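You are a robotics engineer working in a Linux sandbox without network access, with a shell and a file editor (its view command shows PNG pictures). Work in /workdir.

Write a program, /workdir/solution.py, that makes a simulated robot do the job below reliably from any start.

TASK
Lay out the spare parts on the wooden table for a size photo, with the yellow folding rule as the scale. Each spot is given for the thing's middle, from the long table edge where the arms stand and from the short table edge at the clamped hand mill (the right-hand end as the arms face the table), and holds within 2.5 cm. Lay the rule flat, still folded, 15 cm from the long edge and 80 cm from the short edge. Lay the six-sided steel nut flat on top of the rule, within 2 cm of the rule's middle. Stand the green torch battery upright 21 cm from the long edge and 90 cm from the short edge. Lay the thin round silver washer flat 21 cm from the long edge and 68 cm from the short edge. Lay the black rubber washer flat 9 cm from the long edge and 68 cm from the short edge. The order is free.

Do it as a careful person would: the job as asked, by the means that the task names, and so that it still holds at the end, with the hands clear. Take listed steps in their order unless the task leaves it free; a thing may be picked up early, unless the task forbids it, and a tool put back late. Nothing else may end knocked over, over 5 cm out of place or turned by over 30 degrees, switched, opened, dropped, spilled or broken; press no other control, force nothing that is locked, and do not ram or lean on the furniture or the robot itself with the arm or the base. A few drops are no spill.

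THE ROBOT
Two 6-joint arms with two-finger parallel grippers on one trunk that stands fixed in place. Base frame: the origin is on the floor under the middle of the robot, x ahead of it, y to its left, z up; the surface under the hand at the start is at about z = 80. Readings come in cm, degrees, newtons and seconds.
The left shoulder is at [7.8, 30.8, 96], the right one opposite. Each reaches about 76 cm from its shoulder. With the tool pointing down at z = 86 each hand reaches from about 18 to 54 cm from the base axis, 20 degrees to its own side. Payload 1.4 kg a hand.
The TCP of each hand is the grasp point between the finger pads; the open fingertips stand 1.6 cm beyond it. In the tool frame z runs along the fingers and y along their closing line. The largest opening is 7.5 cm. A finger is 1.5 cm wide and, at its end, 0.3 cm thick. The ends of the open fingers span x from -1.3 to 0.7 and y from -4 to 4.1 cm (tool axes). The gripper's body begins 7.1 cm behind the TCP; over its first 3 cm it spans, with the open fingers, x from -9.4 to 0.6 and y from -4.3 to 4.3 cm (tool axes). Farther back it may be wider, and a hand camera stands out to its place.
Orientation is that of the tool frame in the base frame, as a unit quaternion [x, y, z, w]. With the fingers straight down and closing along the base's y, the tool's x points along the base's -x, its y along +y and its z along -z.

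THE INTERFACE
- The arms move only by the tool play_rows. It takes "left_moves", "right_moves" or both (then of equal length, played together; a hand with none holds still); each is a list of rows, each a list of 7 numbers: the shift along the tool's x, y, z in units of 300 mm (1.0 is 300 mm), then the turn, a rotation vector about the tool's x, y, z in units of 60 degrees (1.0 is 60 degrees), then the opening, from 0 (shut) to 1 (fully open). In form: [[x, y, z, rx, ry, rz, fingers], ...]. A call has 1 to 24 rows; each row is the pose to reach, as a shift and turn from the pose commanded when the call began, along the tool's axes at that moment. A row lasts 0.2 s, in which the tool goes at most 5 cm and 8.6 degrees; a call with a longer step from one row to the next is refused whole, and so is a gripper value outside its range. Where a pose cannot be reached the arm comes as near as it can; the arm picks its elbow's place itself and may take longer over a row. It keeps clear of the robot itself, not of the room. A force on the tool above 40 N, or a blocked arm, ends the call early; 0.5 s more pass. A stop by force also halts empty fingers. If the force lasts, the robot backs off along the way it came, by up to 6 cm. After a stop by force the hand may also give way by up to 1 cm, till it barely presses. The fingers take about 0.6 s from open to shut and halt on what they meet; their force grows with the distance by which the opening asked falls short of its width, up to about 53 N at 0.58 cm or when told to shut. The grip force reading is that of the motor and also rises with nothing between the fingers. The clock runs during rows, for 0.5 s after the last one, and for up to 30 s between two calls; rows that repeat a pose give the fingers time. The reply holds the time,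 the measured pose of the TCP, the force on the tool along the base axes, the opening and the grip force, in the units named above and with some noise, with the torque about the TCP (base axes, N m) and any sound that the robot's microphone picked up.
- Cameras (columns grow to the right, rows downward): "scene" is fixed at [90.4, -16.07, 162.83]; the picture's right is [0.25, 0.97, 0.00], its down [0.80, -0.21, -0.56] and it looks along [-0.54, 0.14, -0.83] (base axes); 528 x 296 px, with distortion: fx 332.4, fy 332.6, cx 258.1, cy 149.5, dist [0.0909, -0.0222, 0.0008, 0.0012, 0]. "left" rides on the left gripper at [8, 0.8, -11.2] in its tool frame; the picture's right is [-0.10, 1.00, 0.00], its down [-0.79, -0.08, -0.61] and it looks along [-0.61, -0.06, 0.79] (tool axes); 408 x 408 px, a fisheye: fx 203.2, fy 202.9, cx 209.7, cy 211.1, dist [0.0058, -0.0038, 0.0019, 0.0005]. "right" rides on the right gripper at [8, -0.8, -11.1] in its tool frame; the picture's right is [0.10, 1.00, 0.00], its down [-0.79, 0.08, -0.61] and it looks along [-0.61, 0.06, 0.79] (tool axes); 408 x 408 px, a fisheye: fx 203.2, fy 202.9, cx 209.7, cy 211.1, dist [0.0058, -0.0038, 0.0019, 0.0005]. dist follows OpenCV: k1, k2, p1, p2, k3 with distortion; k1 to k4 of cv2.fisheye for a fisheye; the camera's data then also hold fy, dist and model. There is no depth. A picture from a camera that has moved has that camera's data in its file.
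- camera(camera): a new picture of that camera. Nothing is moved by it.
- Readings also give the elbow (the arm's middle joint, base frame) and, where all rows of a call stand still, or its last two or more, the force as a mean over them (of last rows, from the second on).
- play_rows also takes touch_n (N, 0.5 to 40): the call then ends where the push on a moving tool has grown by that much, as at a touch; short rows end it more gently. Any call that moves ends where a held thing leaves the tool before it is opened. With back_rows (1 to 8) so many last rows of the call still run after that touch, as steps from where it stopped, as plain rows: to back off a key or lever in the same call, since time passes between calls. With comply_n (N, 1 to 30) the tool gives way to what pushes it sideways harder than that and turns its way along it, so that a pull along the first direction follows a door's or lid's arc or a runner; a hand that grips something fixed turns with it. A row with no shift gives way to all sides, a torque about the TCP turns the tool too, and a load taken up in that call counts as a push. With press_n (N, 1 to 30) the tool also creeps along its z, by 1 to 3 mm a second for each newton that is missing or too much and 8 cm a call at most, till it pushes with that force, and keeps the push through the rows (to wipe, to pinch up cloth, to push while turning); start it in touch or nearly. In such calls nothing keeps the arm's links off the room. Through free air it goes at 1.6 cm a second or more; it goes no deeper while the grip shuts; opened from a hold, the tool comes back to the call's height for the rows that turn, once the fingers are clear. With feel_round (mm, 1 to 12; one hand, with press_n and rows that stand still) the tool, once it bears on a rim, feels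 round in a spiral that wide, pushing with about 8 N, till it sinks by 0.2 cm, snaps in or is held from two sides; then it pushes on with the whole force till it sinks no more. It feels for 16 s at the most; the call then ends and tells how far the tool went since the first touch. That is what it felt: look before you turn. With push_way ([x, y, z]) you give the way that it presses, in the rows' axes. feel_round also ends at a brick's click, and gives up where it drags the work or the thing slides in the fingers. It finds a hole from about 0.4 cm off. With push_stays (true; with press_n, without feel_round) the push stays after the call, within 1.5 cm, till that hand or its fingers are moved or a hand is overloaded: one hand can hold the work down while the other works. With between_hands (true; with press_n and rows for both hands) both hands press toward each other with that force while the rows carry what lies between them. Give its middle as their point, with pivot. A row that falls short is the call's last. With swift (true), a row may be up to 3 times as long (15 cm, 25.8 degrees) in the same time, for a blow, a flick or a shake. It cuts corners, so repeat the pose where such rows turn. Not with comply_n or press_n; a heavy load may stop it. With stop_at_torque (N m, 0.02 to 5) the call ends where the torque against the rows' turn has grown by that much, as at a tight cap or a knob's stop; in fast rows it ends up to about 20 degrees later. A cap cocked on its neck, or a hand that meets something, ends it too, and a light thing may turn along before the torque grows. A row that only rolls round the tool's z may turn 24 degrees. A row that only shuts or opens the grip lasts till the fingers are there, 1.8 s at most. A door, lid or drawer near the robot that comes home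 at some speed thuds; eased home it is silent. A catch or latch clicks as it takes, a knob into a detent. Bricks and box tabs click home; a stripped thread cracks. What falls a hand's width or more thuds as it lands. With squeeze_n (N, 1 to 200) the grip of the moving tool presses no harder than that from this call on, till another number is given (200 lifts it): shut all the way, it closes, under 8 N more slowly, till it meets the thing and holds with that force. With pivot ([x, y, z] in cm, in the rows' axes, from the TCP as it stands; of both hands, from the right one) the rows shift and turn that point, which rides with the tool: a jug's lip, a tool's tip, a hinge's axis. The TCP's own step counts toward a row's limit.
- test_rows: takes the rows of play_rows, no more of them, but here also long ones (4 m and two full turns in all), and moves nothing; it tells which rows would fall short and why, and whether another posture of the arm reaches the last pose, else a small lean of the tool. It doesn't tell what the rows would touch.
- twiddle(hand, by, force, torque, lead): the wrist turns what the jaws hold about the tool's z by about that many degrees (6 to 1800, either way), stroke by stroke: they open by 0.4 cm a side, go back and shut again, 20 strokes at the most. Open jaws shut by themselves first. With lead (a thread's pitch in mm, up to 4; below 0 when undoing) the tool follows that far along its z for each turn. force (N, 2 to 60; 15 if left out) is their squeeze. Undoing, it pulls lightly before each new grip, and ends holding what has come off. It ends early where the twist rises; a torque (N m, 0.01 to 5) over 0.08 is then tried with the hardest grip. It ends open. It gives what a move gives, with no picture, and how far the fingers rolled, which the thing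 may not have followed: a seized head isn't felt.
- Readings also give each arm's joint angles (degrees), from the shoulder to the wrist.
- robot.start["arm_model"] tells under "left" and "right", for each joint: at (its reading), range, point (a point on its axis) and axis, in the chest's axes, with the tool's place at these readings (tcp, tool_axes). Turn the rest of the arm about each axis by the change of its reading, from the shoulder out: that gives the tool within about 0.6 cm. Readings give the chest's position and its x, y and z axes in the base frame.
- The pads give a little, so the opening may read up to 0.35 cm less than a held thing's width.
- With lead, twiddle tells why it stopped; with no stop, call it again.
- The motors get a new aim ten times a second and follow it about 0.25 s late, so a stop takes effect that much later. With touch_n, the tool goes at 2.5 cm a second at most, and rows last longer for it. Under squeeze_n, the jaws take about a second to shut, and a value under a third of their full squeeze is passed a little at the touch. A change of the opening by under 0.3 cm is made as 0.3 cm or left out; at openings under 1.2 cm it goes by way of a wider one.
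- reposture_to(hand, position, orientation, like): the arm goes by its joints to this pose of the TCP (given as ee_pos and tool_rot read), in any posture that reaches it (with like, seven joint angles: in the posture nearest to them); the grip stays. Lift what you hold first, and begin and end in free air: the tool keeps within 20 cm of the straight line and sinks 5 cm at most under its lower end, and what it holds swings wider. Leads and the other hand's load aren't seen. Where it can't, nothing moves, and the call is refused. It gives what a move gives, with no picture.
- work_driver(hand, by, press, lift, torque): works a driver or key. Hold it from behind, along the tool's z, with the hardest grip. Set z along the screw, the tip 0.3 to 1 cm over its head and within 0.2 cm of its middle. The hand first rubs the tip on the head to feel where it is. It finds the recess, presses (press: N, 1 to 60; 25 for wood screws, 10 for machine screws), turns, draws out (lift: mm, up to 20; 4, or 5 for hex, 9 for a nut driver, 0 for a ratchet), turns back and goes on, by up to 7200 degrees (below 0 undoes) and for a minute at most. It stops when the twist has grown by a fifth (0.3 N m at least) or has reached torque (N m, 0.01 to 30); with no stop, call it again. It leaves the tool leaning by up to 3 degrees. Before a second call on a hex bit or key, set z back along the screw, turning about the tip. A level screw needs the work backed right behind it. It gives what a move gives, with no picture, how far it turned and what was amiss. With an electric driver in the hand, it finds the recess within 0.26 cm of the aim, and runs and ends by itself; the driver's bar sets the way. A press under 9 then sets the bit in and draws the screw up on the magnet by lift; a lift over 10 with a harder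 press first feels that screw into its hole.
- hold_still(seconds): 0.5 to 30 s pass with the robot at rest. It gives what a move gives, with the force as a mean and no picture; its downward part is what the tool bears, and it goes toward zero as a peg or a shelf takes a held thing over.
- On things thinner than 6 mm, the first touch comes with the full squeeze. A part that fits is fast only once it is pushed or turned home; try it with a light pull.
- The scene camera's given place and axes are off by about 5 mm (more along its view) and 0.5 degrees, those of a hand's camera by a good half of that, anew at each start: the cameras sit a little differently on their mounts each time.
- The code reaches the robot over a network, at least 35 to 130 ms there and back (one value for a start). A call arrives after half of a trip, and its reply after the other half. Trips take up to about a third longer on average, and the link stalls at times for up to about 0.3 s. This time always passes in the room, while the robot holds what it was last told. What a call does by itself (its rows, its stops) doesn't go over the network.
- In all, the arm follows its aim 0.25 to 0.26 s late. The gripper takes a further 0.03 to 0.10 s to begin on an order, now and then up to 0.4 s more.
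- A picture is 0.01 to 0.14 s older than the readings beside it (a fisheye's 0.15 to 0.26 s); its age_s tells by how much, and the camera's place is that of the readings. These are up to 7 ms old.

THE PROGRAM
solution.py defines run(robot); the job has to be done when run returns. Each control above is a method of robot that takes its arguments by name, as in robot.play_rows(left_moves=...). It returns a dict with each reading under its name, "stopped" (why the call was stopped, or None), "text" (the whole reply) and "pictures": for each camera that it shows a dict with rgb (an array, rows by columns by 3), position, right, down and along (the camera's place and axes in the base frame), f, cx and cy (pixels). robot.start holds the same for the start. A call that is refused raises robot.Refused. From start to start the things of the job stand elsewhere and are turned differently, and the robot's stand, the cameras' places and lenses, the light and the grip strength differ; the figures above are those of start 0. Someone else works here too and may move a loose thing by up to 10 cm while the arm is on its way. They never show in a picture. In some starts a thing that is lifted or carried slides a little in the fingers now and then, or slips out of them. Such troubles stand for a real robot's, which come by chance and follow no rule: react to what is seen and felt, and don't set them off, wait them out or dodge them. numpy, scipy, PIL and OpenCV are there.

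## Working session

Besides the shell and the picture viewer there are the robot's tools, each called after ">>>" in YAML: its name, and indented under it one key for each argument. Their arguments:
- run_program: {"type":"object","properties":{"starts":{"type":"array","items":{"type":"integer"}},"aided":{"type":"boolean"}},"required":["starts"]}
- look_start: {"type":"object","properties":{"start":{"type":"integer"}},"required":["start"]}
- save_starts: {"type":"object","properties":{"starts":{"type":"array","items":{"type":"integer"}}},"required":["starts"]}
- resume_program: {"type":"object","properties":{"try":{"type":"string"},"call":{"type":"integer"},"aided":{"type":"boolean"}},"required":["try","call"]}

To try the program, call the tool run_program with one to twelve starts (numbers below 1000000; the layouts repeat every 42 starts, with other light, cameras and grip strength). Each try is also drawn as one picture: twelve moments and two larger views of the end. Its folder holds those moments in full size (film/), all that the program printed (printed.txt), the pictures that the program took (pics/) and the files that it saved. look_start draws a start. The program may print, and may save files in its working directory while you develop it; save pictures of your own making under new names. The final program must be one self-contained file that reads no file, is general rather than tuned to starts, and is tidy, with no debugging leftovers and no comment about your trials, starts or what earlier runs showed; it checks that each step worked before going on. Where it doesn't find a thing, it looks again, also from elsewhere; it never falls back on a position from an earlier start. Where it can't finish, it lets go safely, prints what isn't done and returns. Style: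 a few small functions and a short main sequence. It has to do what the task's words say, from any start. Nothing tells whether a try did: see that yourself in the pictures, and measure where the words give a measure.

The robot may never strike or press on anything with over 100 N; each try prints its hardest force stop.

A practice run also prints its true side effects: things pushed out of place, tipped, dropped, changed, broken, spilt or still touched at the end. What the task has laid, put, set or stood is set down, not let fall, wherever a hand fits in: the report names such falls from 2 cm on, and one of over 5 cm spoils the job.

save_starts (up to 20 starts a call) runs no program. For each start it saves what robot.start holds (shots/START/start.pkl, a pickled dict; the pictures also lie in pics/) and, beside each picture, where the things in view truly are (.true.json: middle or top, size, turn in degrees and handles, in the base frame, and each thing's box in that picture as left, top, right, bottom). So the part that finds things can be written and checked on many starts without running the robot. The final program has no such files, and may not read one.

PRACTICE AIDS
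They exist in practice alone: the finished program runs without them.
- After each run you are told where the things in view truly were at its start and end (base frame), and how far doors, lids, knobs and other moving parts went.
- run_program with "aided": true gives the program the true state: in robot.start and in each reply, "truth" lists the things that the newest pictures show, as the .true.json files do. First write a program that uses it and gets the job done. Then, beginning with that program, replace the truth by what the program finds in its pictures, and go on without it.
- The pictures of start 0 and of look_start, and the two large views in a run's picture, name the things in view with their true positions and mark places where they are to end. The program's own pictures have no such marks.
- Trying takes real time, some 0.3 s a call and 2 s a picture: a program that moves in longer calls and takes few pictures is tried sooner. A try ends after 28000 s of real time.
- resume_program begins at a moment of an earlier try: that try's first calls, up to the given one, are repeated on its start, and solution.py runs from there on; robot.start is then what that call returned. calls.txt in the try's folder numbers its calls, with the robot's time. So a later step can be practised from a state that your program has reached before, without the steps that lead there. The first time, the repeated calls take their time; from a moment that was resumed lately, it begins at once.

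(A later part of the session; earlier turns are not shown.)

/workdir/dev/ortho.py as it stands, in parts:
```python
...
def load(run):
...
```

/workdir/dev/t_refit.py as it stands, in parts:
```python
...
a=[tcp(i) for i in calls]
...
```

>>> run_program:
  starts: [11,10,7,13,14,15,17,18]
  aided: true

```text
start 11: the program ran to its end; ended at 201 s after 157 calls; force stops 0; side effects: none; picture: runs/013_start11/film.png
truly, at the start (base frame, cm): folding rule middle [55.0, 13.0, 80.1], turned 150.0 degrees; work table middle [82.5, -3.0, 40.0], turned 90.0 degrees; large nut middle [55.4, -27.8, 80.4], turned 33.0 degrees; torch battery middle [47.0, 27.4, 83.0], turned 176.0 degrees; steel washer middle [55.2, -20.8, 80.1], turned 123.0 degrees; tap washer middle [45.5, -11.3, 80.2], turned 120.0 degrees; striped table cloth middle [60.9, 64.8, 80.1], its own corners [[76.3, 56.7, 80.1], [76.1, 57.5, 80.3], [46.3, 57.2, 80.2], [46.2, 57.4, 80.1]], 54% lying open
truly, at the end (base frame, cm): folding rule middle [54.9, -2.4, 80.1], turned 179.0 degrees; work table middle [82.5, -3.0, 40.0], turned 90.0 degrees; large nut middle [54.9, -2.1, 82.1], turned 44.0 degrees; torch battery middle [60.3, 8.1, 83.0], turned 158.0 degrees; steel washer middle [61.3, -14.8, 80.1], turned 127.0 degrees; tap washer middle [49.3, -14.6, 80.2], turned 123.0 degrees
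truly, parts that move: last rule leg turns from 0 (shut) to 180 (open) degrees: 0 at the start, 0 to 0.1 on the way, 0.1 at the end; fourth rule leg turns from 0 (shut) to 180 (open) degrees: 0 at the start, 0 to 0 on the way, 0 at the end; third rule leg turns from 0 (shut) to 180 (open) degrees: -0 at the start, -0 to 0.1 on the way, 0.1 at the end; second rule leg turns from 0 (shut) to 180 (open) degrees: -0 at the start, -0 to 0.1 on the way, 0 at the end
All five things are in place.

start 10: the program ran to its end; ended at 190 s after 142 calls; force stops 0; side effects: none; picture: runs/013_start10/film.png
truly, at the start (base frame, cm): folding rule middle [45.0, 13.0, 80.1], turned 150.0 degrees; work table middle [72.5, -3.0, 40.0], turned 90.0 degrees; large nut middle [50.4, -26.6, 80.4], turned 58.0 degrees; torch battery middle [43.5, 24.4, 83.0], turned -161.0 degrees; steel washer middle [45.7, -29.4, 80.1], turned -139.0 degrees; tap washer middle [32.9, -16.3, 80.2], turned -106.0 degrees; striped table cloth middle [50.9, 64.8, 80.1], its own corners [[66.3, 56.7, 80.1], [66.1, 57.5, 80.3], [36.3, 57.2, 80.2], [36.2, 57.4, 80.1]], 54% lying open; last rule leg middle [45.0, 13.0, 81.5], turned to 0.0 degrees (shut 0.0, open 180.0); fourth rule leg middle [45.0, 13.0, 81.2], turned to 0.0 degrees (shut 0.0, open 180.0); third rule leg middle [45.0, 13.0, 80.8], turned to -0.0 degrees (shut 0.0, open 180.0); second rule leg middle [45.0, 13.0, 80.5], turned to -0.0 degrees (shut 0.0, open 180.0); yellow dishcloth middle [63.3, 33.9, 81.9], its own corners [[59.0, 23.9, 80.1], [66.6, 33.8, 80.1], [62.3, 43.8, 80.1], [68.2, 32.0, 83.5]], 37% lying open; flat bread roll middle [68.9, -9.3, 82.3]
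truly, at the end (base frame, cm): folding rule middle [45.6, -3.3, 80.1], turned 180.0 degrees; work table middle [72.5, -3.0, 40.0], turned 90.0 degrees; large nut middle [45.4, -3.4, 82.1], turned 48.0 degrees; torch battery middle [50.9, 7.1, 83.0], turned -180.0 degrees; steel washer middle [51.3, -15.3, 80.1], turned 178.0 degrees; tap washer middle [39.6, -15.0, 80.2], turned -112.0 degrees; last rule leg middle [45.6, -3.3, 81.5], turned to 0.0 degrees (shut 0.0, open 180.0); yellow dishcloth middle [63.3, 33.9, 81.9], its own corners [[59.0, 23.9, 80.1], [66.6, 33.8, 80.1], [62.3, 43.8, 80.1], [68.2, 32.0, 83.5]], 37% lying open; fourth rule leg middle [45.6, -3.3, 81.2], turned to 0.0 degrees (shut 0.0, open 180.0); third rule leg middle [45.6, -3.3, 80.8], turned to 0.0 degrees (shut 0.0, open 180.0); second rule leg middle [45.6, -3.3, 80.5], turned to 0.0 degrees (shut 0.0, open 180.0); water jug middle [45.7, -70.9, 88.5], turned -70.0 degrees; half lime middle [67.0, -33.0, 80.9], turned 90.0 degrees; striped table cloth middle [50.9, 64.8, 80.1], its own corners [[66.3, 56.7, 80.1], [66.1, 57.5, 80.3], [36.3, 57.2, 80.2], [36.2, 57.4, 80.1]], 54% lying open; half lime middle [67.0, -38.0, 80.9], turned 90.0 degrees; spoon middle [65.0, -50.0, 80.3], turned -170.0 degrees
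truly, parts that move: last rule leg turns from 0 (shut) to 180 (open) degrees: 0 at the start, 0 to 0 on the way, 0 at the end; fourth rule leg turns from 0 (shut) to 180 (open) degrees: 0 at the start, 0 to 0 on the way, 0 at the end; third rule leg turns from 0 (shut) to 180 (open) degrees: -0 at the start, -0 to -0 on the way, 0 at the end; second rule leg turns from 0 (shut) to 180 (open) degrees: -0 at the start, -0 to -0 on the way, 0 at the end
All five things are in place.

start 7: the program ran to its end; ended at 185 s after 141 calls; force stops 0; side effects: none; picture: runs/013_start7/film.png
truly, at the start (base frame, cm): folding rule middle [45.0, 18.0, 80.1], turned 150.0 degrees; work table middle [72.5, 2.0, 40.0], turned 90.0 degrees; large nut middle [50.9, -22.0, 80.4], turned -106.0 degrees; torch battery middle [44.3, 27.2, 83.0], turned 172.0 degrees; steel washer middle [37.8, -10.3, 80.1], turned 43.0 degrees; tap washer middle [31.6, -8.3, 80.2], turned 72.0 degrees; last rule leg middle [45.0, 18.0, 81.5], turned to 0.0 degrees (shut 0.0, open 180.0); fourth rule leg middle [45.0, 18.0, 81.2], turned to 0.0 degrees (shut 0.0, open 180.0); third rule leg middle [45.0, 18.0, 80.8], turned to -0.0 degrees (shut 0.0, open 180.0); second rule leg middle [45.0, 18.0, 80.5], turned to -0.0 degrees (shut 0.0, open 180.0); striped table cloth middle [50.9, 69.8, 80.1], its own corners [[66.4, 61.7, 80.1], [66.1, 62.5, 80.3], [36.3, 62.2, 80.2], [36.2, 62.4, 80.1]], 54% lying open; yellow dishcloth middle [63.3, 38.9, 81.9], its own corners [[59.0, 28.9, 80.1], [66.6, 38.8, 80.1], [62.3, 48.8, 80.1], [68.2, 37.0, 83.5]], 37% lying open; flat bread roll middle [68.9, -4.3, 82.3]; half lime middle [67.0, -28.0, 80.9], turned 90.0 degrees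; bread plate middle [69.0, -4.0, 80.9], turned 90.0 degrees
truly, at the end (base frame, cm): folding rule middle [45.4, 2.0, 80.1], turned -173.0 degrees; work table middle [72.5, 2.0, 40.0], turned 90.0 degrees; large nut middle [45.3, 2.2, 82.1], turned -111.0 degrees; torch battery middle [50.9, 12.1, 83.0], turned 155.0 degrees; steel washer middle [51.1, -9.6, 80.1], turned 18.0 degrees; tap washer middle [39.2, -9.7, 80.2], turned 65.0 degrees; water jug middle [45.7, -66.0, 88.5], turned -70.0 degrees; yellow dishcloth middle [63.3, 38.9, 81.9], its own corners [[59.0, 28.9, 80.1], [66.6, 38.8, 80.1], [62.3, 48.8, 80.1], [68.2, 37.0, 83.5]], 37% lying open; last rule leg middle [45.4, 2.0, 81.5], turned to 0.0 degrees (shut 0.0, open 180.0); fourth rule leg middle [45.4, 2.0, 81.2], turned to 0.1 degrees (shut 0.0, open 180.0); third rule leg middle [45.4, 2.0, 80.8], turned to 0.1 degrees (shut 0.0, open 180.0); second rule leg middle [45.4, 2.0, 80.5], turned to 0.0 degrees (shut 0.0, open 180.0); spoon middle [65.0, -45.0, 80.3], turned -170.0 degrees; half lime middle [67.0, -33.0, 80.9], turned 90.0 degrees; half lime middle [67.0, -28.0, 80.9], turned 90.0 degrees; teaspoon middle [65.0, 17.0, 80.3], turned 170.0 degrees
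truly, parts that move: last rule leg turns from 0 (shut) to 180 (open) degrees: 0 at the start, 0 to 0 on the way, 0 at the end; fourth rule leg turns from 0 (shut) to 180 (open) degrees: 0 at the start, 0 to 0.1 on the way, 0.1 at the end; third rule leg turns from 0 (shut) to 180 (open) degrees: -0 at the start, -0 to 0.1 on the way, 0.1 at the end; second rule leg turns from 0 (shut) to 180 (open) degrees: -0 at the start, -0 to -0 on the way, 0 at the end
All five things are in place.

start 13: the program ran to its end; ended at 204 s after 154 calls; force stops 0; side effects: none; picture: runs/013_start13/film.png
truly, at the start (base frame, cm): folding rule middle [45.0, 13.0, 80.1], turned 150.0 degrees; work table middle [72.5, -3.0, 40.0], turned 90.0 degrees; large nut middle [46.2, -21.1, 80.4], turned -157.0 degrees; torch battery middle [34.0, 23.6, 83.0], turned 20.0 degrees; steel washer middle [55.3, -22.2, 80.1], turned -40.0 degrees; tap washer middle [38.9, -30.6, 80.2], turned -23.0 degrees; striped table cloth middle [50.9, 64.8, 80.1], its own corners [[66.3, 56.7, 80.1], [66.1, 57.5, 80.3], [36.3, 57.2, 80.2], [36.2, 57.4, 80.1]], 54% lying open; last rule leg middle [45.0, 13.0, 81.5], turned to 0.0 degrees (shut 0.0, open 180.0); fourth rule leg middle [45.0, 13.0, 81.2], turned to 0.0 degrees (shut 0.0, open 180.0); third rule leg middle [45.0, 13.0, 80.8], turned to -0.0 degrees (shut 0.0, open 180.0); second rule leg middle [45.0, 13.0, 80.5], turned to -0.0 degrees (shut 0.0, open 180.0); yellow dishcloth middle [63.3, 33.9, 81.9], its own corners [[59.0, 23.9, 80.1], [66.6, 33.8, 80.1], [62.3, 43.8, 80.1], [68.2, 32.0, 83.5]], 37% lying open
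truly, at the end (base frame, cm): folding rule middle [45.3, -3.5, 80.1], turned 180.0 degrees; work table middle [72.5, -3.0, 40.0], turned 90.0 degrees; large nut middle [45.1, -3.5, 82.1], turned -176.0 degrees; torch battery middle [50.9, 6.8, 83.0], turned 6.0 degrees; steel washer middle [51.5, -15.2, 80.1], turned -25.0 degrees; tap washer middle [39.6, -15.2, 80.2], turned 2.0 degrees; last rule leg middle [45.3, -3.5, 81.5], turned to 0.0 degrees (shut 0.0, open 180.0); fourth rule leg middle [45.3, -3.5, 81.2], turned to 0.0 degrees (shut 0.0, open 180.0); third rule leg middle [45.3, -3.5, 80.8], turned to 0.0 degrees (shut 0.0, open 180.0); yellow dishcloth middle [63.3, 33.9, 81.9], its own corners [[59.0, 23.9, 80.1], [66.6, 33.8, 80.1], [62.3, 43.8, 80.1], [68.2, 32.0, 83.5]], 37% lying open; second rule leg middle [45.3, -3.5, 80.5], turned to 0.0 degrees (shut 0.0, open 180.0); water jug middle [45.7, -70.9, 88.5], turned -70.0 degrees; half lime middle [67.0, -33.0, 80.9], turned 90.0 degrees; striped table cloth middle [50.9, 64.8, 80.1], its own corners [[66.3, 56.7, 80.1], [66.1, 57.5, 80.3], [36.3, 57.2, 80.2], [36.2, 57.4, 80.1]], 54% lying open; half lime middle [67.0, -38.0, 80.9], turned 90.0 degrees; spoon middle [65.0, -50.0, 80.3], turned -170.0 degrees
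truly, parts that move: last rule leg turns from 0 (shut) to 180 (open) degrees: 0 at the start, 0 to 0 on the way, 0 at the end; fourth rule leg turns from 0 (shut) to 180 (open) degrees: 0 at the start, 0 to 0 on the way, 0 at the end; third rule leg turns from 0 (shut) to 180 (open) degrees: -0 at the start, -0 to -0 on the way, 0 at the end; second rule leg turns from 0 (shut) to 180 (open) degrees: -0 at the start, -0 to -0 on the way, 0 at the end
All five things are in place.

start 14: the program ran to its end; ended at 222 s after 163 calls; force stops 0; side effects: none; picture: runs/013_start14/film.png
truly, at the start (base frame, cm): folding rule middle [55.0, 13.0, 80.1], turned 150.0 degrees; work table middle [82.5, -3.0, 40.0], turned 90.0 degrees; large nut middle [49.9, -9.7, 80.4], turned -50.0 degrees; torch battery middle [48.0, 31.9, 83.0], turned 54.0 degrees; steel washer middle [46.8, -34.5, 80.1], turned -109.0 degrees; tap washer middle [59.3, -23.7, 80.2], turned -122.0 degrees; last rule leg middle [55.0, 13.0, 81.5], turned to 0.0 degrees (shut 0.0, open 180.0); fourth rule leg middle [55.0, 13.0, 81.2], turned to 0.0 degrees (shut 0.0, open 180.0); third rule leg middle [55.0, 13.0, 80.8], turned to -0.0 degrees (shut 0.0, open 180.0); second rule leg middle [55.0, 13.0, 80.5], turned to -0.0 degrees (shut 0.0, open 180.0); striped table cloth middle [60.9, 64.8, 80.1], its own corners [[76.3, 56.7, 80.1], [76.1, 57.5, 80.3], [46.3, 57.2, 80.2], [46.2, 57.4, 80.1]], 54% lying open
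truly, at the end (base frame, cm): folding rule middle [55.1, -2.1, 80.1], turned 180.0 degrees; work table middle [82.5, -3.0, 40.0], turned 90.0 degrees; large nut middle [55.5, -2.1, 82.1], turned -88.0 degrees; torch battery middle [60.6, 8.6, 83.0], turned 11.0 degrees; steel washer middle [61.3, -15.0, 80.1], turned -102.0 degrees; tap washer middle [49.5, -15.0, 80.2], turned -112.0 degrees
truly, parts that move: last rule leg turns from 0 (shut) to 180 (open) degrees: 0 at the start, 0 to 0.2 on the way, 0.2 at the end; fourth rule leg turns from 0 (shut) to 180 (open) degrees: 0 at the start, 0 to 0 on the way, 0 at the end; third rule leg turns from 0 (shut) to 180 (open) degrees: -0 at the start, -0 to -0 on the way, 0 at the end; second rule leg turns from 0 (shut) to 180 (open) degrees: -0 at the start, -0 to -0 on the way, 0 at the end
All five things are in place.

start 15: the program ran to its end; ended at 249 s after 197 calls; force stops 0; side effects: none; picture: runs/013_start15/film.png
truly, at the start (base frame, cm): folding rule middle [45.0, 8.0, 80.1], turned 150.0 degrees; work table middle [72.5, -8.0, 40.0], turned 90.0 degrees; large nut middle [64.1, -30.0, 80.4], turned -27.0 degrees; torch battery middle [42.6, 27.4, 83.0], turned -162.0 degrees; steel washer middle [43.2, -35.0, 80.1], turned -61.0 degrees; tap washer middle [34.9, -28.1, 80.2], turned 146.0 degrees; striped table cloth middle [50.9, 59.8, 80.1], its own corners [[66.3, 51.7, 80.1], [66.1, 52.5, 80.3], [36.3, 52.2, 80.2], [36.2, 52.4, 80.1]], 54% lying open; last rule leg middle [45.0, 8.0, 81.5], turned to 0.0 degrees (shut 0.0, open 180.0); fourth rule leg middle [45.0, 8.0, 81.2], turned to 0.0 degrees (shut 0.0, open 180.0); third rule leg middle [45.0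, 8.0, 80.8], turned to -0.0 degrees (shut 0.0, open 180.0); second rule leg middle [45.0, 8.0, 80.5], turned to -0.0 degrees (shut 0.0, open 180.0); yellow dishcloth middle [63.3, 28.9, 81.9], its own corners [[59.0, 18.9, 80.1], [66.6, 28.8, 80.1], [62.3, 38.8, 80.1], [68.2, 27.0, 83.5]], 37% lying open
truly, at the end (base frame, cm): folding rule middle [45.5, -8.4, 80.1], turned 150.0 degrees; work table middle [72.5, -8.0, 40.0], turned 90.0 degrees; large nut middle [45.1, -8.2, 82.1], turned -178.0 degrees; torch battery middle [50.2, 2.9, 83.0], turned 177.0 degrees; steel washer middle [51.6, -20.0, 80.1], turned -41.0 degrees; tap washer middle [39.4, -20.1, 80.2], turned 159.0 degrees; last rule leg middle [45.5, -8.4, 81.5], turned to 0.1 degrees (shut 0.0, open 180.0); fourth rule leg middle [45.5, -8.4, 81.2], turned to 0.0 degrees (shut 0.0, open 180.0); third rule leg middle [45.5, -8.4, 80.8], turned to 0.0 degrees (shut 0.0, open 180.0); second rule leg middle [45.5, -8.4, 80.5], turned to 0.0 degrees (shut 0.0, open 180.0); yellow dishcloth middle [63.3, 28.9, 81.9], its own corners [[59.0, 18.9, 80.1], [66.6, 28.8, 80.1], [62.3, 38.8, 80.1], [68.2, 27.0, 83.5]], 37% lying open; striped table cloth middle [50.9, 59.8, 80.1], its own corners [[66.3, 51.7, 80.1], [66.1, 52.5, 80.3], [36.3, 52.2, 80.2], [36.2, 52.4, 80.1]], 54% lying open; half lime middle [67.0, -38.0, 80.9], turned 90.0 degrees; half lime middle [67.0, -43.0, 80.9], turned 90.0 degrees
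truly, parts that move: last rule leg turns from 0 (shut) to 180 (open) degrees: 0 at the start, 0 to 0.1 on the way, 0.1 at the end; fourth rule leg turns from 0 (shut) to 180 (open) degrees: 0 at the start, 0 to 0 on the way, 0 at the end; third rule leg turns from 0 (shut) to 180 (open) degrees: -0 at the start, -0 to 0.1 on the way, 0 at the end; second rule leg turns from 0 (shut) to 180 (open) degrees: -0 at the start, -0 to -0 on the way, 0 at the end
All five things are in place.

start 17: the program ran to its end; ended at 214 s after 157 calls; force stops 0; side effects: none; picture: runs/013_start17/film.png
truly, at the start (base frame, cm): folding rule middle [45.0, 13.0, 80.1], turned 150.0 degrees; work table middle [72.5, -3.0, 40.0], turned 90.0 degrees; large nut middle [51.4, -28.6, 80.4], turned 84.0 degrees; torch battery middle [45.7, 24.7, 83.0], turned -65.0 degrees; steel washer middle [44.7, -36.3, 80.1], turned -118.0 degrees; tap washer middle [44.0, -28.2, 80.2], turned 126.0 degrees; striped table cloth middle [50.9, 64.8, 80.1], its own corners [[66.4, 56.7, 80.1], [66.1, 57.5, 80.3], [36.3, 57.2, 80.2], [36.2, 57.4, 80.1]], 54% lying open; last rule leg middle [45.0, 13.0, 81.5], turned to 0.0 degrees (shut 0.0, open 180.0); fourth rule leg middle [45.0, 13.0, 81.2], turned to 0.0 degrees (shut 0.0, open 180.0); third rule leg middle [45.0, 13.0, 80.8], turned to -0.0 degrees (shut 0.0, open 180.0); second rule leg middle [45.0, 13.0, 80.5], turned to -0.0 degrees (shut 0.0, open 180.0); yellow dishcloth middle [63.3, 33.9, 81.9], its own corners [[59.0, 23.9, 80.1], [66.6, 33.8, 80.1], [62.3, 43.8, 80.1], [68.2, 32.0, 83.5]], 37% lying open; half lime middle [67.0, -33.0, 80.9], turned 90.0 degrees; half lime middle [67.0, -38.0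, 80.9], turned 90.0 degrees; flat bread roll middle [68.9, -9.3, 82.3]; bread plate middle [69.0, -9.0, 80.9], turned 90.0 degrees
truly, at the end (base frame, cm): folding rule middle [45.5, -3.0, 80.1], turned 180.0 degrees; work table middle [72.5, -3.0, 40.0], turned 90.0 degrees; large nut middle [45.2, -3.1, 82.1], turned 91.0 degrees; torch battery middle [50.8, 7.1, 83.0], turned -85.0 degrees; steel washer middle [51.5, -14.9, 80.1], turned -60.0 degrees; tap washer middle [39.3, -14.9, 80.2], turned 162.0 degrees; yellow dishcloth middle [63.3, 33.9, 81.9], its own corners [[59.0, 23.9, 80.1], [66.6, 33.8, 80.1], [62.3, 43.8, 80.1], [68.2, 32.0, 83.5]], 37% lying open; last rule leg middle [45.5, -3.0, 81.5], turned to 0.0 degrees (shut 0.0, open 180.0); fourth rule leg middle [45.5, -3.0, 81.2], turned to 0.0 degrees (shut 0.0, open 180.0); third rule leg middle [45.5, -3.0, 80.8], turned to 0.1 degrees (shut 0.0, open 180.0); second rule leg middle [45.5, -3.0, 80.5], turned to 0.0 degrees (shut 0.0, open 180.0); water jug middle [45.7, -71.0, 88.5], turned -70.0 degrees; half lime middle [67.0, -33.0, 80.9], turned 90.0 degrees; striped table cloth middle [50.9, 64.8, 80.1], its own corners [[66.4, 56.7, 80.1], [66.1, 57.5, 80.3], [36.3, 57.2, 80.2], [36.2, 57.4, 80.1]], 54% lying open; half lime middle [67.0, -38.0, 80.9], turned 90.0 degrees; spoon middle [65.0, -50.0, 80.3], turned -170.0 degrees
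truly, parts that move: last rule leg turns from 0 (shut) to 180 (open) degrees: 0 at the start, 0 to 0 on the way, 0 at the end; fourth rule leg turns from 0 (shut) to 180 (open) degrees: 0 at the start, 0 to 0 on the way, 0 at the end; third rule leg turns from 0 (shut) to 180 (open) degrees: -0 at the start, -0 to 0.1 on the way, 0.1 at the end; second rule leg turns from 0 (shut) to 180 (open) degrees: -0 at the start, -0 to -0 on the way, 0 at the end; citrus press ram slides from 0 (shut) to 47 (open) mm: 0 at the start, 0 to 0 on the way, 0 at the end
All five things are in place.

start 18: the program ran to its end; ended at 193 s after 143 calls; force stops 0; side effects: none; picture: runs/013_start18/film.png
truly, at the start (base frame, cm): folding rule middle [45.0, 23.0, 80.1], turned 150.0 degrees; work table middle [72.5, 7.0, 40.0], turned 90.0 degrees; large nut middle [52.5, -20.8, 80.4], turned 141.0 degrees; torch battery middle [48.1, 31.9, 83.0], turned -40.0 degrees; steel washer middle [43.6, -1.6, 80.1], turned 137.0 degrees; tap washer middle [49.4, -15.6, 80.2], turned -162.0 degrees; last rule leg middle [45.0, 23.0, 81.5], turned to 0.0 degrees (shut 0.0, open 180.0); fourth rule leg middle [45.0, 23.0, 81.2], turned to 0.0 degrees (shut 0.0, open 180.0); third rule leg middle [45.0, 23.0, 80.8], turned to -0.0 degrees (shut 0.0, open 180.0); second rule leg middle [45.0, 23.0, 80.5], turned to -0.0 degrees (shut 0.0, open 180.0); yellow dishcloth middle [63.3, 43.9, 81.9], its own corners [[59.0, 33.9, 80.1], [66.6, 43.8, 80.1], [62.3, 53.8, 80.1], [68.2, 42.0, 83.5]], 37% lying open; striped table cloth middle [50.9, 74.8, 80.1], its own corners [[66.3, 66.7, 80.1], [66.1, 67.5, 80.3], [36.3, 67.2, 80.2], [36.2, 67.4, 80.1]], 54%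 lying open
truly, at the end (base frame, cm): folding rule middle [45.3, 7.4, 80.1], turned 180.0 degrees; work table middle [72.5, 7.0, 40.0], turned 90.0 degrees; large nut middle [45.3, 7.5, 82.1], turned 134.0 degrees; torch battery middle [50.9, 17.3, 83.0], turned -58.0 degrees; steel washer middle [51.1, -4.5, 80.1], turned 129.0 degrees; tap washer middle [39.3, -4.7, 80.2], turned -143.0 degrees; water jug middle [45.7, -60.9, 88.5], turned -70.0 degrees; last rule leg middle [45.3, 7.5, 81.5], turned to 0.5 degrees (shut 0.0, open 180.0); fourth rule leg middle [45.3, 7.4, 81.2], turned to 0.0 degrees (shut 0.0, open 180.0); third rule leg middle [45.3, 7.4, 80.8], turned to 0.1 degrees (shut 0.0, open 180.0); second rule leg middle [45.3, 7.4, 80.5], turned to 0.0 degrees (shut 0.0, open 180.0); yellow dishcloth middle [63.3, 43.9, 81.9], its own corners [[59.0, 33.9, 80.1], [66.6, 43.8, 80.1], [62.3, 53.8, 80.1], [68.2, 42.0, 83.5]], 37% lying open; spoon middle [65.0, -40.0, 80.3], turned -170.0 degrees; teaspoon middle [65.0, 22.0, 80.3], turned 170.0 degrees; half lime middle [67.0, -28.0, 80.9], turned 90.0 degrees; half lime middle [67.0, -23.0, 80.9], turned 90.0 degrees
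truly, parts that move: last rule leg turns from 0 (shut) to 180 (open) degrees: 0 at the start, 0 to 0.5 on the way, 0.5 at the end; fourth rule leg turns from 0 (shut) to 180 (open) degrees: 0 at the start, 0 to 0 on the way, 0 at the end; third rule leg turns from 0 (shut) to 180 (open) degrees: -0 at the start, -0 to 0.1 on the way, 0.1 at the end; second rule leg turns from 0 (shut) to 180 (open) degrees: -0 at the start, -0 to -0 on the way, 0 at the end
All five things are in place.
```

```bash
cd /workdir/dev; python events.py 013; grep -c . ../runs/013_start15/notes.txt; grep -v "^  lower\|^  carried" ../runs/013_start15/notes.txt; grep -v "^  lower\|^  carried" ../runs/013_start14/notes.txt | tail -32
```

```text
013_start7 142 OK  [0.4 0.1 0.4 0.4 0.2] fan 0.1 | 82:slide folding rule [-0.5  0.7 -0.1] tilt 1 open 1.57 | 105:slide torch battery [0.3 0.7 0.1] tilt 0 open 3.11
013_start10 143 OK  [0.7 0.1 0.4 0.6 0.2] fan 0.0 | 60:slide steel washer [-0.2 -0.8  0.1] tilt 1 open 2.27 | 126:slide large nut [-0.5 -0.6  0.1] tilt 1 open 1.62
013_start11 158 OK  [0.6 1.3 0.4 0.5 0.3] fan 0.1 | 31:moved tap washer [5.3 0.8 0. ] tilt 0 | 93:slide folding rule [0.5 1.  0.7] tilt 3 open 1.55 | 94:slide folding rule [-0.8 -0.4 -0.5] tilt 2 open 1.55
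013_start13 155 OK  [0.6 0.2 0.5 0.6 0.2] fan 0.0 | 50:moved steel washer [-0.5 -5.6  0. ] tilt 0
013_start14 164 OK  [0.9 1.6 0.3 0.5 0.4] fan 0.2 | 61:STOP  the held thing left the too | 61:slide steel washer [ 1.3 -0.7  1.1] tilt 0 open 0.52 | 100:slide folding rule [0.3 1.3 1. ] tilt 3 open 1.55 | 101:slide folding rule [-0.5 -0.4 -0.4] tilt 2 open 1.55 | 121:slide torch battery [1.4 0.7 1.2] tilt 2 open 3.07
013_start15 198 OK  [0.6 1.2 0.6 0.4 0.4] fan 0.1 | 106:slide torch battery [1.  0.1 1.8] tilt 1 open 3.11 | 179:slide large nut [-0.7 -0.4 -0.3] tilt 1 open 1.81
013_start17 158 OK  [0.5 0.2 0.5 0.3 0.3] fan 0.1 | 29:moved tap washer [-0.5 -1.2  0. ] tilt 0 | 30:moved tap washer [-0.6 -1.4  0. ] tilt 0 | 31:moved tap washer [-1.6 -3.7  0. ] tilt 0 | 96:slide folding rule [-0.4  0.5  0.5] tilt 1 open 1.57
013_start18 144 OK  [0.5 0.3 0.5 0.4 0.1] fan 0.5 | 129:slide large nut [-0.2 -0.8  0.2] tilt 1 open 1.6
127
  pick folding rule [(80.5, 8, 45.0, 8.0), (1.0, 1, 74.0, 35.0), (-1.4, 2, 67.0, 28.0)]
  pick battery [(15.1, 4, 43.0, 27.0)]
  pick silver washer [(89.4, 7, 43.0, -35.0), (-0.3, 1, 61.0, 30.0), (-0.5, 3, 66.0, 10.0)]
  pick rubber washer [(18.4, 6, 35.0, -28.0), (-1.4, 1, 53.0, -44.0), (-1.5, 1, 68.0, -14.0)]
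  pick steel nut [(3.7, 2, 64.0, -30.0), (-0.1, 1, 53.0, -44.0), (-0.6, 1, 66.0, -14.0)]
survey [ 30.12 -88.37] {'left': 111, 'right': 333} ('folding rule', array([44.88,  7.85])) ('battery', array([42.9 , 27.21])) ('silver washer', array([ 43.15, -35.38])) ('rubber washer', array([ 34.79, -28.46])) ('steel nut', array([ 64.2 , -30.47]))
TRANSFER 27 rubber washer right take [ 34.79 -28.46] 3 lean 0 4.1 put [ 39.12 -20.37] 16 9.0
confirm 30 rubber washer [(array([ 34.79, -28.43]), 0, 1.68, 0.0)] [ 1.12  3.03  1.21  3.07  1.98 -3.13 -2.49 -0.68]
confirm 32 rubber washer [(array([ 34.69, -28.4 ]), 0, 2.0, 0.0)] [ 1.84  3.42  2.28  4.68  2.32 -3.4  -6.4  -1.24]
  gripped 1.66 [ 0.12  0.03 -0.02]
  lifted 1.5 2 1.66 
confirm 47 rubber washer [(array([ 39.32, -20.37]), 0, 1.99, 0.0)] [ 1.97  3.45  3.08  3.48  1.76 -3.83 -4.46 -0.99]
TRANSFER 48 silver washer right take [ 43.15 -35.38] -8 lean 0 9.0 put [ 51.12 -20.37] 12 7.8
confirm 51 silver washer [(array([ 42.92, -35.51]), 0, 2.0, 0.0)] [1.65 3.54 3.41 2.15 2.2  3.26 2.73 0.3 ]
confirm 53 silver washer [(array([ 42.92, -35.58]), 0, 2.0, 0.0)] [ 1.46  2.94  3.81  3.43  2.43  2.3  -5.77  1.02]
  gripped 2.29 [ 0.12 -0.01 -0.05]
  lifted 1.5 3 2.29 
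confirm 70 silver washer [(array([ 51.42, -20.4 ]), 0, 1.75, 0.0)] [ 1.52  3.35  3.84  2.65  1.15  1.93 -2.78  0.34]
TRANSFER 71 folding rule left take [44.88  7.85] -30 lean 20 9.0 put [45.12 -8.37] -30 5.4
confirm 75 folding rule [(array([44.85,  7.86]), 150, 1.97, 0.0)] 
confirm 77 folding rule [(array([44.91,  7.86]), 150, 2.08, 0.0)] 
  gripped 1.55 [0.18 0.01 0.26]
  lifted 2.4 3 1.55 
confirm 94 folding rule [(array([45.55, -8.69]), 150, 1.81, 0.0)] 
TRANSFER 95 battery left take [42.9  27.21] -4 lean 22 9.0 put [51.12  1.63] -32 6.2
confirm 97 battery [(array([42.99, 27.48]), 0, 1.34, 0.0)] 
confirm 99 battery [(array([43.13, 27.49]), 0, 1.69, 0.0)] 
  gripped 3.18 [-0.05 -0.04 -0.18]
  lifted 1.5 4 3.18 
confirm 115 battery [(array([50.53,  2.52]), 0, 1.34, 0.0)] 
TRANSFER 116 steel nut right take [ 64.2  -30.47] 5 lean 28 8.4 put [45.55 -8.69] -32 6.2
confirm 119 steel nut [(array([ 64.  , -30.37]), 2, 2.0, 0.0)] [ 2.48  3.42  5.82  2.14  2.29 -3.24  2.8   0.66]
confirm 121 steel nut [(array([ 63.87, -30.4 ]), 8, 1.71, 0.0)] [ 1.53  2.6   3.64  2.13  2.49 -2.9  -0.65  0.71]
  gripped 1.81 [ 0.07  0.   -0.03]
  lifted 1.5 4 1.81 
confirm 132 folding rule [(array([46.67, -9.02]), 150, 0.9, 0.0), (array([46.66, -9.02]), 150, 0.92, 0.0)] 
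confirm 140 folding rule [(array([46.86, -9.22]), 149, 1.26, 0.0)] 
confirm 140 steel nut [(array([47.32, -9.19]), 20, 2.0, 0.0)] [ 2.57  2.98  5.26  1.84  2.54 -4.35  0.51  5.65]
TRANSFER 141 steel nut right take [47.32 -9.19] 20 lean 8 4.4 put [41.12  3.63] 44 1.7
confirm 144 steel nut [(array([46.63, -9.16]), 25, 0.87, 0.0)] [ 1.98  1.93  3.07  3.1   0.48 -3.46 -3.7  -0.13]
confirm 146 steel nut [(array([46.43, -8.99]), -35, 1.24, 0.0)] [ 1.91  1.93  2.87  3.26  0.95 -3.03 -4.11  0.24]
  gripped 1.81 [ 0.02 -0.06  0.2 ]
  lifted 3.15 2 1.81 
confirm 161 steel nut [(array([41.39,  3.6 ]), -15, 1.26, 0.0)] [ 1.12  2.47  3.66  1.53  1.74 -2.89 -2.74  0.26]
TRANSFER 162 folding rule right take [46.86 -9.22] -31 lean 0 5.1 put [45.12 -8.37] 0 5.1
confirm 165 folding rule [(array([45.36, -8.76]), 150, 1.66, 0.0)] 
TRANSFER 166 steel nut right take [41.39  3.6 ] 105 lean 4 2.8 put [45.36 -8.76] -32 5.9
confirm 169 steel nut [(array([41.26,  3.64]), -18, 2.0, 0.0)] [ 2.01  3.36  4.04  2.64  2.88 -3.23  1.57  0.35]
confirm 171 steel nut [(array([41.33,  3.74]), -22, 1.67, 0.0)] [ 1.13  2.98  2.89  2.64  2.82 -2.57 -3.07  0.67]
  gripped 1.81 [0.15 0.18 0.18]
  lifted 1.559927689407564 2 1.81 
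confirm 180 folding rule [(array([45.42, -8.69]), 150, 1.5, 0.0), (array([45.42, -8.69]), 150, 1.5, 0.0)] 
confirm 188 folding rule [(array([45.23, -8.59]), 150, 1.15, 0.0), (array([45.23, -8.58]), 150, 1.15, 0.0)] 
confirm 188 steel nut [(array([45.12, -8.49]), -30, 1.71, 0.0)] [ 2.82  3.34  6.35  2.21  2.33 -4.09  0.71  0.11]
confirm 191 rubber washer [(array([ 39.42, -20.57]), 0, 1.5, 0.0)] [ 1.88  3.09  3.3   3.35  2.87 -3.73 -4.18 -0.5 ]
confirm 193 silver washer [(array([ 51.62, -20.6 ]), 0, 2.0, 0.0)] [1.98 3.65 3.6  1.99 1.47 4.03 4.54 0.34]
confirm 193 folding rule [(array([45.7 , -8.92]), 150, 0.69, 0.0)] 
confirm 193 steel nut [(array([45.22, -8.79]), -30, 2.0, 0.0)] [ 3.09  3.21  6.65  2.84  3.12 -3.75  2.16  0.03]
confirm 196 battery [(array([50.49,  2.51]), 0, 0.89, 0.0)] 
confirm 65 silver washer [(array([ 49.44, -30.43]), 0, 1.81, 0.0)] [1.21 3.12 3.35 2.81 3.37 2.25 1.19 0.25]
TRANSFER 66 silver washer right take [ 49.44 -30.43] -1 lean 28 9.0 put [ 60.89 -14.97] 15 5.5
confirm 67 silver washer [(array([ 49.14, -30.66]), 0, 2.0, 0.0)] [1.66 3.24 3.3  2.62 3.03 3.16 2.37 0.52]
confirm 69 silver washer [(array([ 49.37, -30.66]), 0, 2.0, 0.0)] [1.75 3.   3.18 2.71 3.49 2.93 1.45 0.12]
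  gripped 2.18 [0.54 0.01 0.11]
  lifted 1.5 3 2.18 
confirm 85 silver washer [(array([ 61.13, -14.84]), 0, 2.0, 0.0)] [1.82 3.61 3.3  2.37 1.83 3.65 4.49 0.56]
TRANSFER 86 folding rule left take [54.57 12.24] -30 lean 28 8.9 put [54.89 -2.97] 0 3.3
confirm 90 folding rule [(array([54.86, 12.09]), 150, 2.06, 0.0)] 
confirm 92 folding rule [(array([54.8, 12.1]), 150, 2.54, 0.0)] 
  gripped 1.55 [ 0.  -0.4  0.1]
  lifted 2.4 2 1.55 
confirm 108 folding rule [(array([55.43, -3.29]), 180, 1.37, 0.0)] 
TRANSFER 109 battery left take [47.97 31.6 ] 2 lean 30 9.0 put [60.89  7.03] -23 5.4
confirm 111 battery [(array([48.16, 31.46]), 0, 1.5, 0.0)] 
confirm 113 battery [(array([48.23, 31.46]), 0, 1.69, 0.0)] 
  gripped 3.22 [-0.14 -0.2  -0.06]
  lifted 1.5 4 3.22 
confirm 129 battery [(array([61.4 ,  7.29]), 0, 1.86, 0.0)] 
TRANSFER 130 steel nut right take [49.61 -9.44] 37 lean 28 1.8 put [55.43 -3.29] -2 5.6
confirm 133 steel nut [(array([49.74, -9.37]), -20, 1.26, 0.0)] [ 2.13  4.04  5.1   2.02  0.66 -2.58  5.37  0.82]
confirm 135 steel nut [(array([49.61, -9.53]), -22, 1.0, 0.0)] [ 2.49  3.7   6.66  1.75  0.4  -3.33  5.1   1.53]
  gripped 1.81 [ 0.    0.05 -0.05]
  lifted 2.9758524843087684 2 1.81 
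confirm 144 folding rule [(array([55.04, -1.9 ]), 179, 1.08, 0.0)] 
confirm 152 folding rule [(array([55.1 , -1.98]), 179, 1.16, 0.0), (array([55.1 , -1.99]), 179, 1.16, 0.0)] 
confirm 152 steel nut [(array([55.64, -1.93]), 2, 2.0, 0.0)] [ 2.58  3.32  5.06  2.02  2.1  -4.08  2.88  5.75]
confirm 155 rubber washer [(array([ 49.32, -14.9 ]), 0, 1.33, 0.0)] [ 0.81  3.3   1.2   2.18  1.05 -2.98 -1.41 -0.33]
confirm 157 silver washer [(array([ 61.23, -15.  ]), 0, 1.78, 0.0)] [1.65 4.13 3.13 2.42 1.18 3.37 5.1  0.55]
confirm 159 folding rule [(array([55.35, -1.9 ]), 180, 1.37, 0.0)] 
confirm 159 steel nut [(array([55.47, -1.93]), 2, 1.35, 0.0)] [ 1.6   4.1   3.27  2.21  0.75 -1.6   5.13  0.34]
confirm 162 battery [(array([62.44,  6.75]), 0, 1.75, 0.0)] 
```

```bash
cd /workdir/dev; cat t_refit.py; cat t_cal.py; grep -h "^survey" ../runs/01[23]*/notes.txt | cut -c1-70; python - <<'E'
import pickle,cv2,numpy as np
ims=[]
for s in (14,15,11,7):
    log=pickle.load(open(f'/workdir/runs/013_start{s}/log.pkl','rb'))
    ims.append(cv2.resize(log[0][2]['pictures']['scene']['rgb'][...,::-1],None,fx=1.5,fy=1.5,interpolation=cv2.INTER_CUBIC))
cv2.imwrite('/workdir/v/a.png',np.vstack([np.hstack(ims[:2]),np.hstack(ims[2:])]))
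E
```

```text
from lib import *
C=core(); run=sys.argv[1]; calls=list(map(int,sys.argv[2:]))
cal,V,log=replay(C,run)
def tcp(i):
    n,kw,r=log[i]; s='left' if 'left_moves' in kw else 'right'
    a=C.Arm(Fake(log[0][2]),s,cal); a.read(r); p,R=a.pose(); return s,p+R@(C.TIP_CORNER*[1,0,1])
print(cal.error,cal.edge_x)
a=[tcp(i) for i in calls]
old={v.call:v.c.copy() for v in V}
cal.fit(V)
print(cal.error,cal.edge_x,cal.matched)
for i,(s,p) in zip(calls,a): print(i,s,p,tcp(i)[1])
for v in V: print(v.call,v.side,old[v.call],v.c-old[v.call], v.c-C.camera_pose(v,cal.error[v.side])[1])
from lib import *; import time
C=core()
for run in ['004_start0','004_start4','004_start8']:
  for trial in range(2):
    cal=C.Calibration(); V={}; G={}
    for side in ['right','left']:
        st,S=pickle.load(open(f'gt_{run}_{side}.pkl','rb')); arm=C.Arm(Fake(st),side,cal); V[side]=[]; G[side]=S
        for s in S: arm.read(s['r']); V[side].append(C.View(s['pic'],arm))
    cal.edge_x=31.; t=time.time()
    cal.fit([V['right'][0]]+V['right'][1+7*trial:7+7*trial]+[V['left'][0]]+V['left'][1+4*trial:5+4*trial])
    print(run,'t',round(time.time()-t),cal.edge_x.round(2),cal.matched)
    for side in V:
        E=np.array([np.r_[C.rot_vector(cal.correct(v).R@s['R'].T),v.c-s['c']-[cal.edge_x-30,0,0]] for v,s in zip(V[side],G[side]) if s['sd'][:3].max()<.006])
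        print('  ',side,'mean',E.mean(0),'sd',E.std(0),cal.error[side][3:6],cal.error[side][12:])
survey [ 30.09 -83.53] {'left': 88, 'right': 370} ('folding rule', arr
survey [ 40.24 -82.92] {'left': 144, 'right': 116} ('folding rule', ar
survey [ 35.21 -78.12] {'left': 115, 'right': 295} ('folding rule', ar
survey [ 30.17 -78.31] {'left': 139, 'right': 299} ('folding rule', ar
survey [ 30.35 -82.74] {'left': 150, 'right': 362} ('folding rule', ar
survey [ 30.14 -77.92] {'left': 151, 'right': 369} ('folding rule', ar
survey [ 30.27 -82.85] {'left': 135, 'right': 319} ('folding rule', ar
survey [ 35.03 -78.17] {'left': 132, 'right': 307} ('folding rule', ar
survey [ 30.1  -83.52] {'left': 84, 'right': 359} ('folding rule', arr
survey [ 40.28 -82.54] {'left': 145, 'right': 119} ('folding rule', ar
survey [ 30.36 -83.39] {'left': 87, 'right': 231} ('folding rule', arr
survey [ 39.89 -82.97] {'left': 119, 'right': 256} ('folding rule', ar
survey [ 30.12 -88.37] {'left': 111, 'right': 333} ('folding rule', ar
survey [ 29.8  -83.16] {'left': 81, 'right': 310} ('folding rule', arr
survey [ 30.2  -72.99] {'left': 56, 'right': 329} ('folding rule', arr
survey [ 30.12 -77.93] {'left': 148, 'right': 373} ('folding rule', ar
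```

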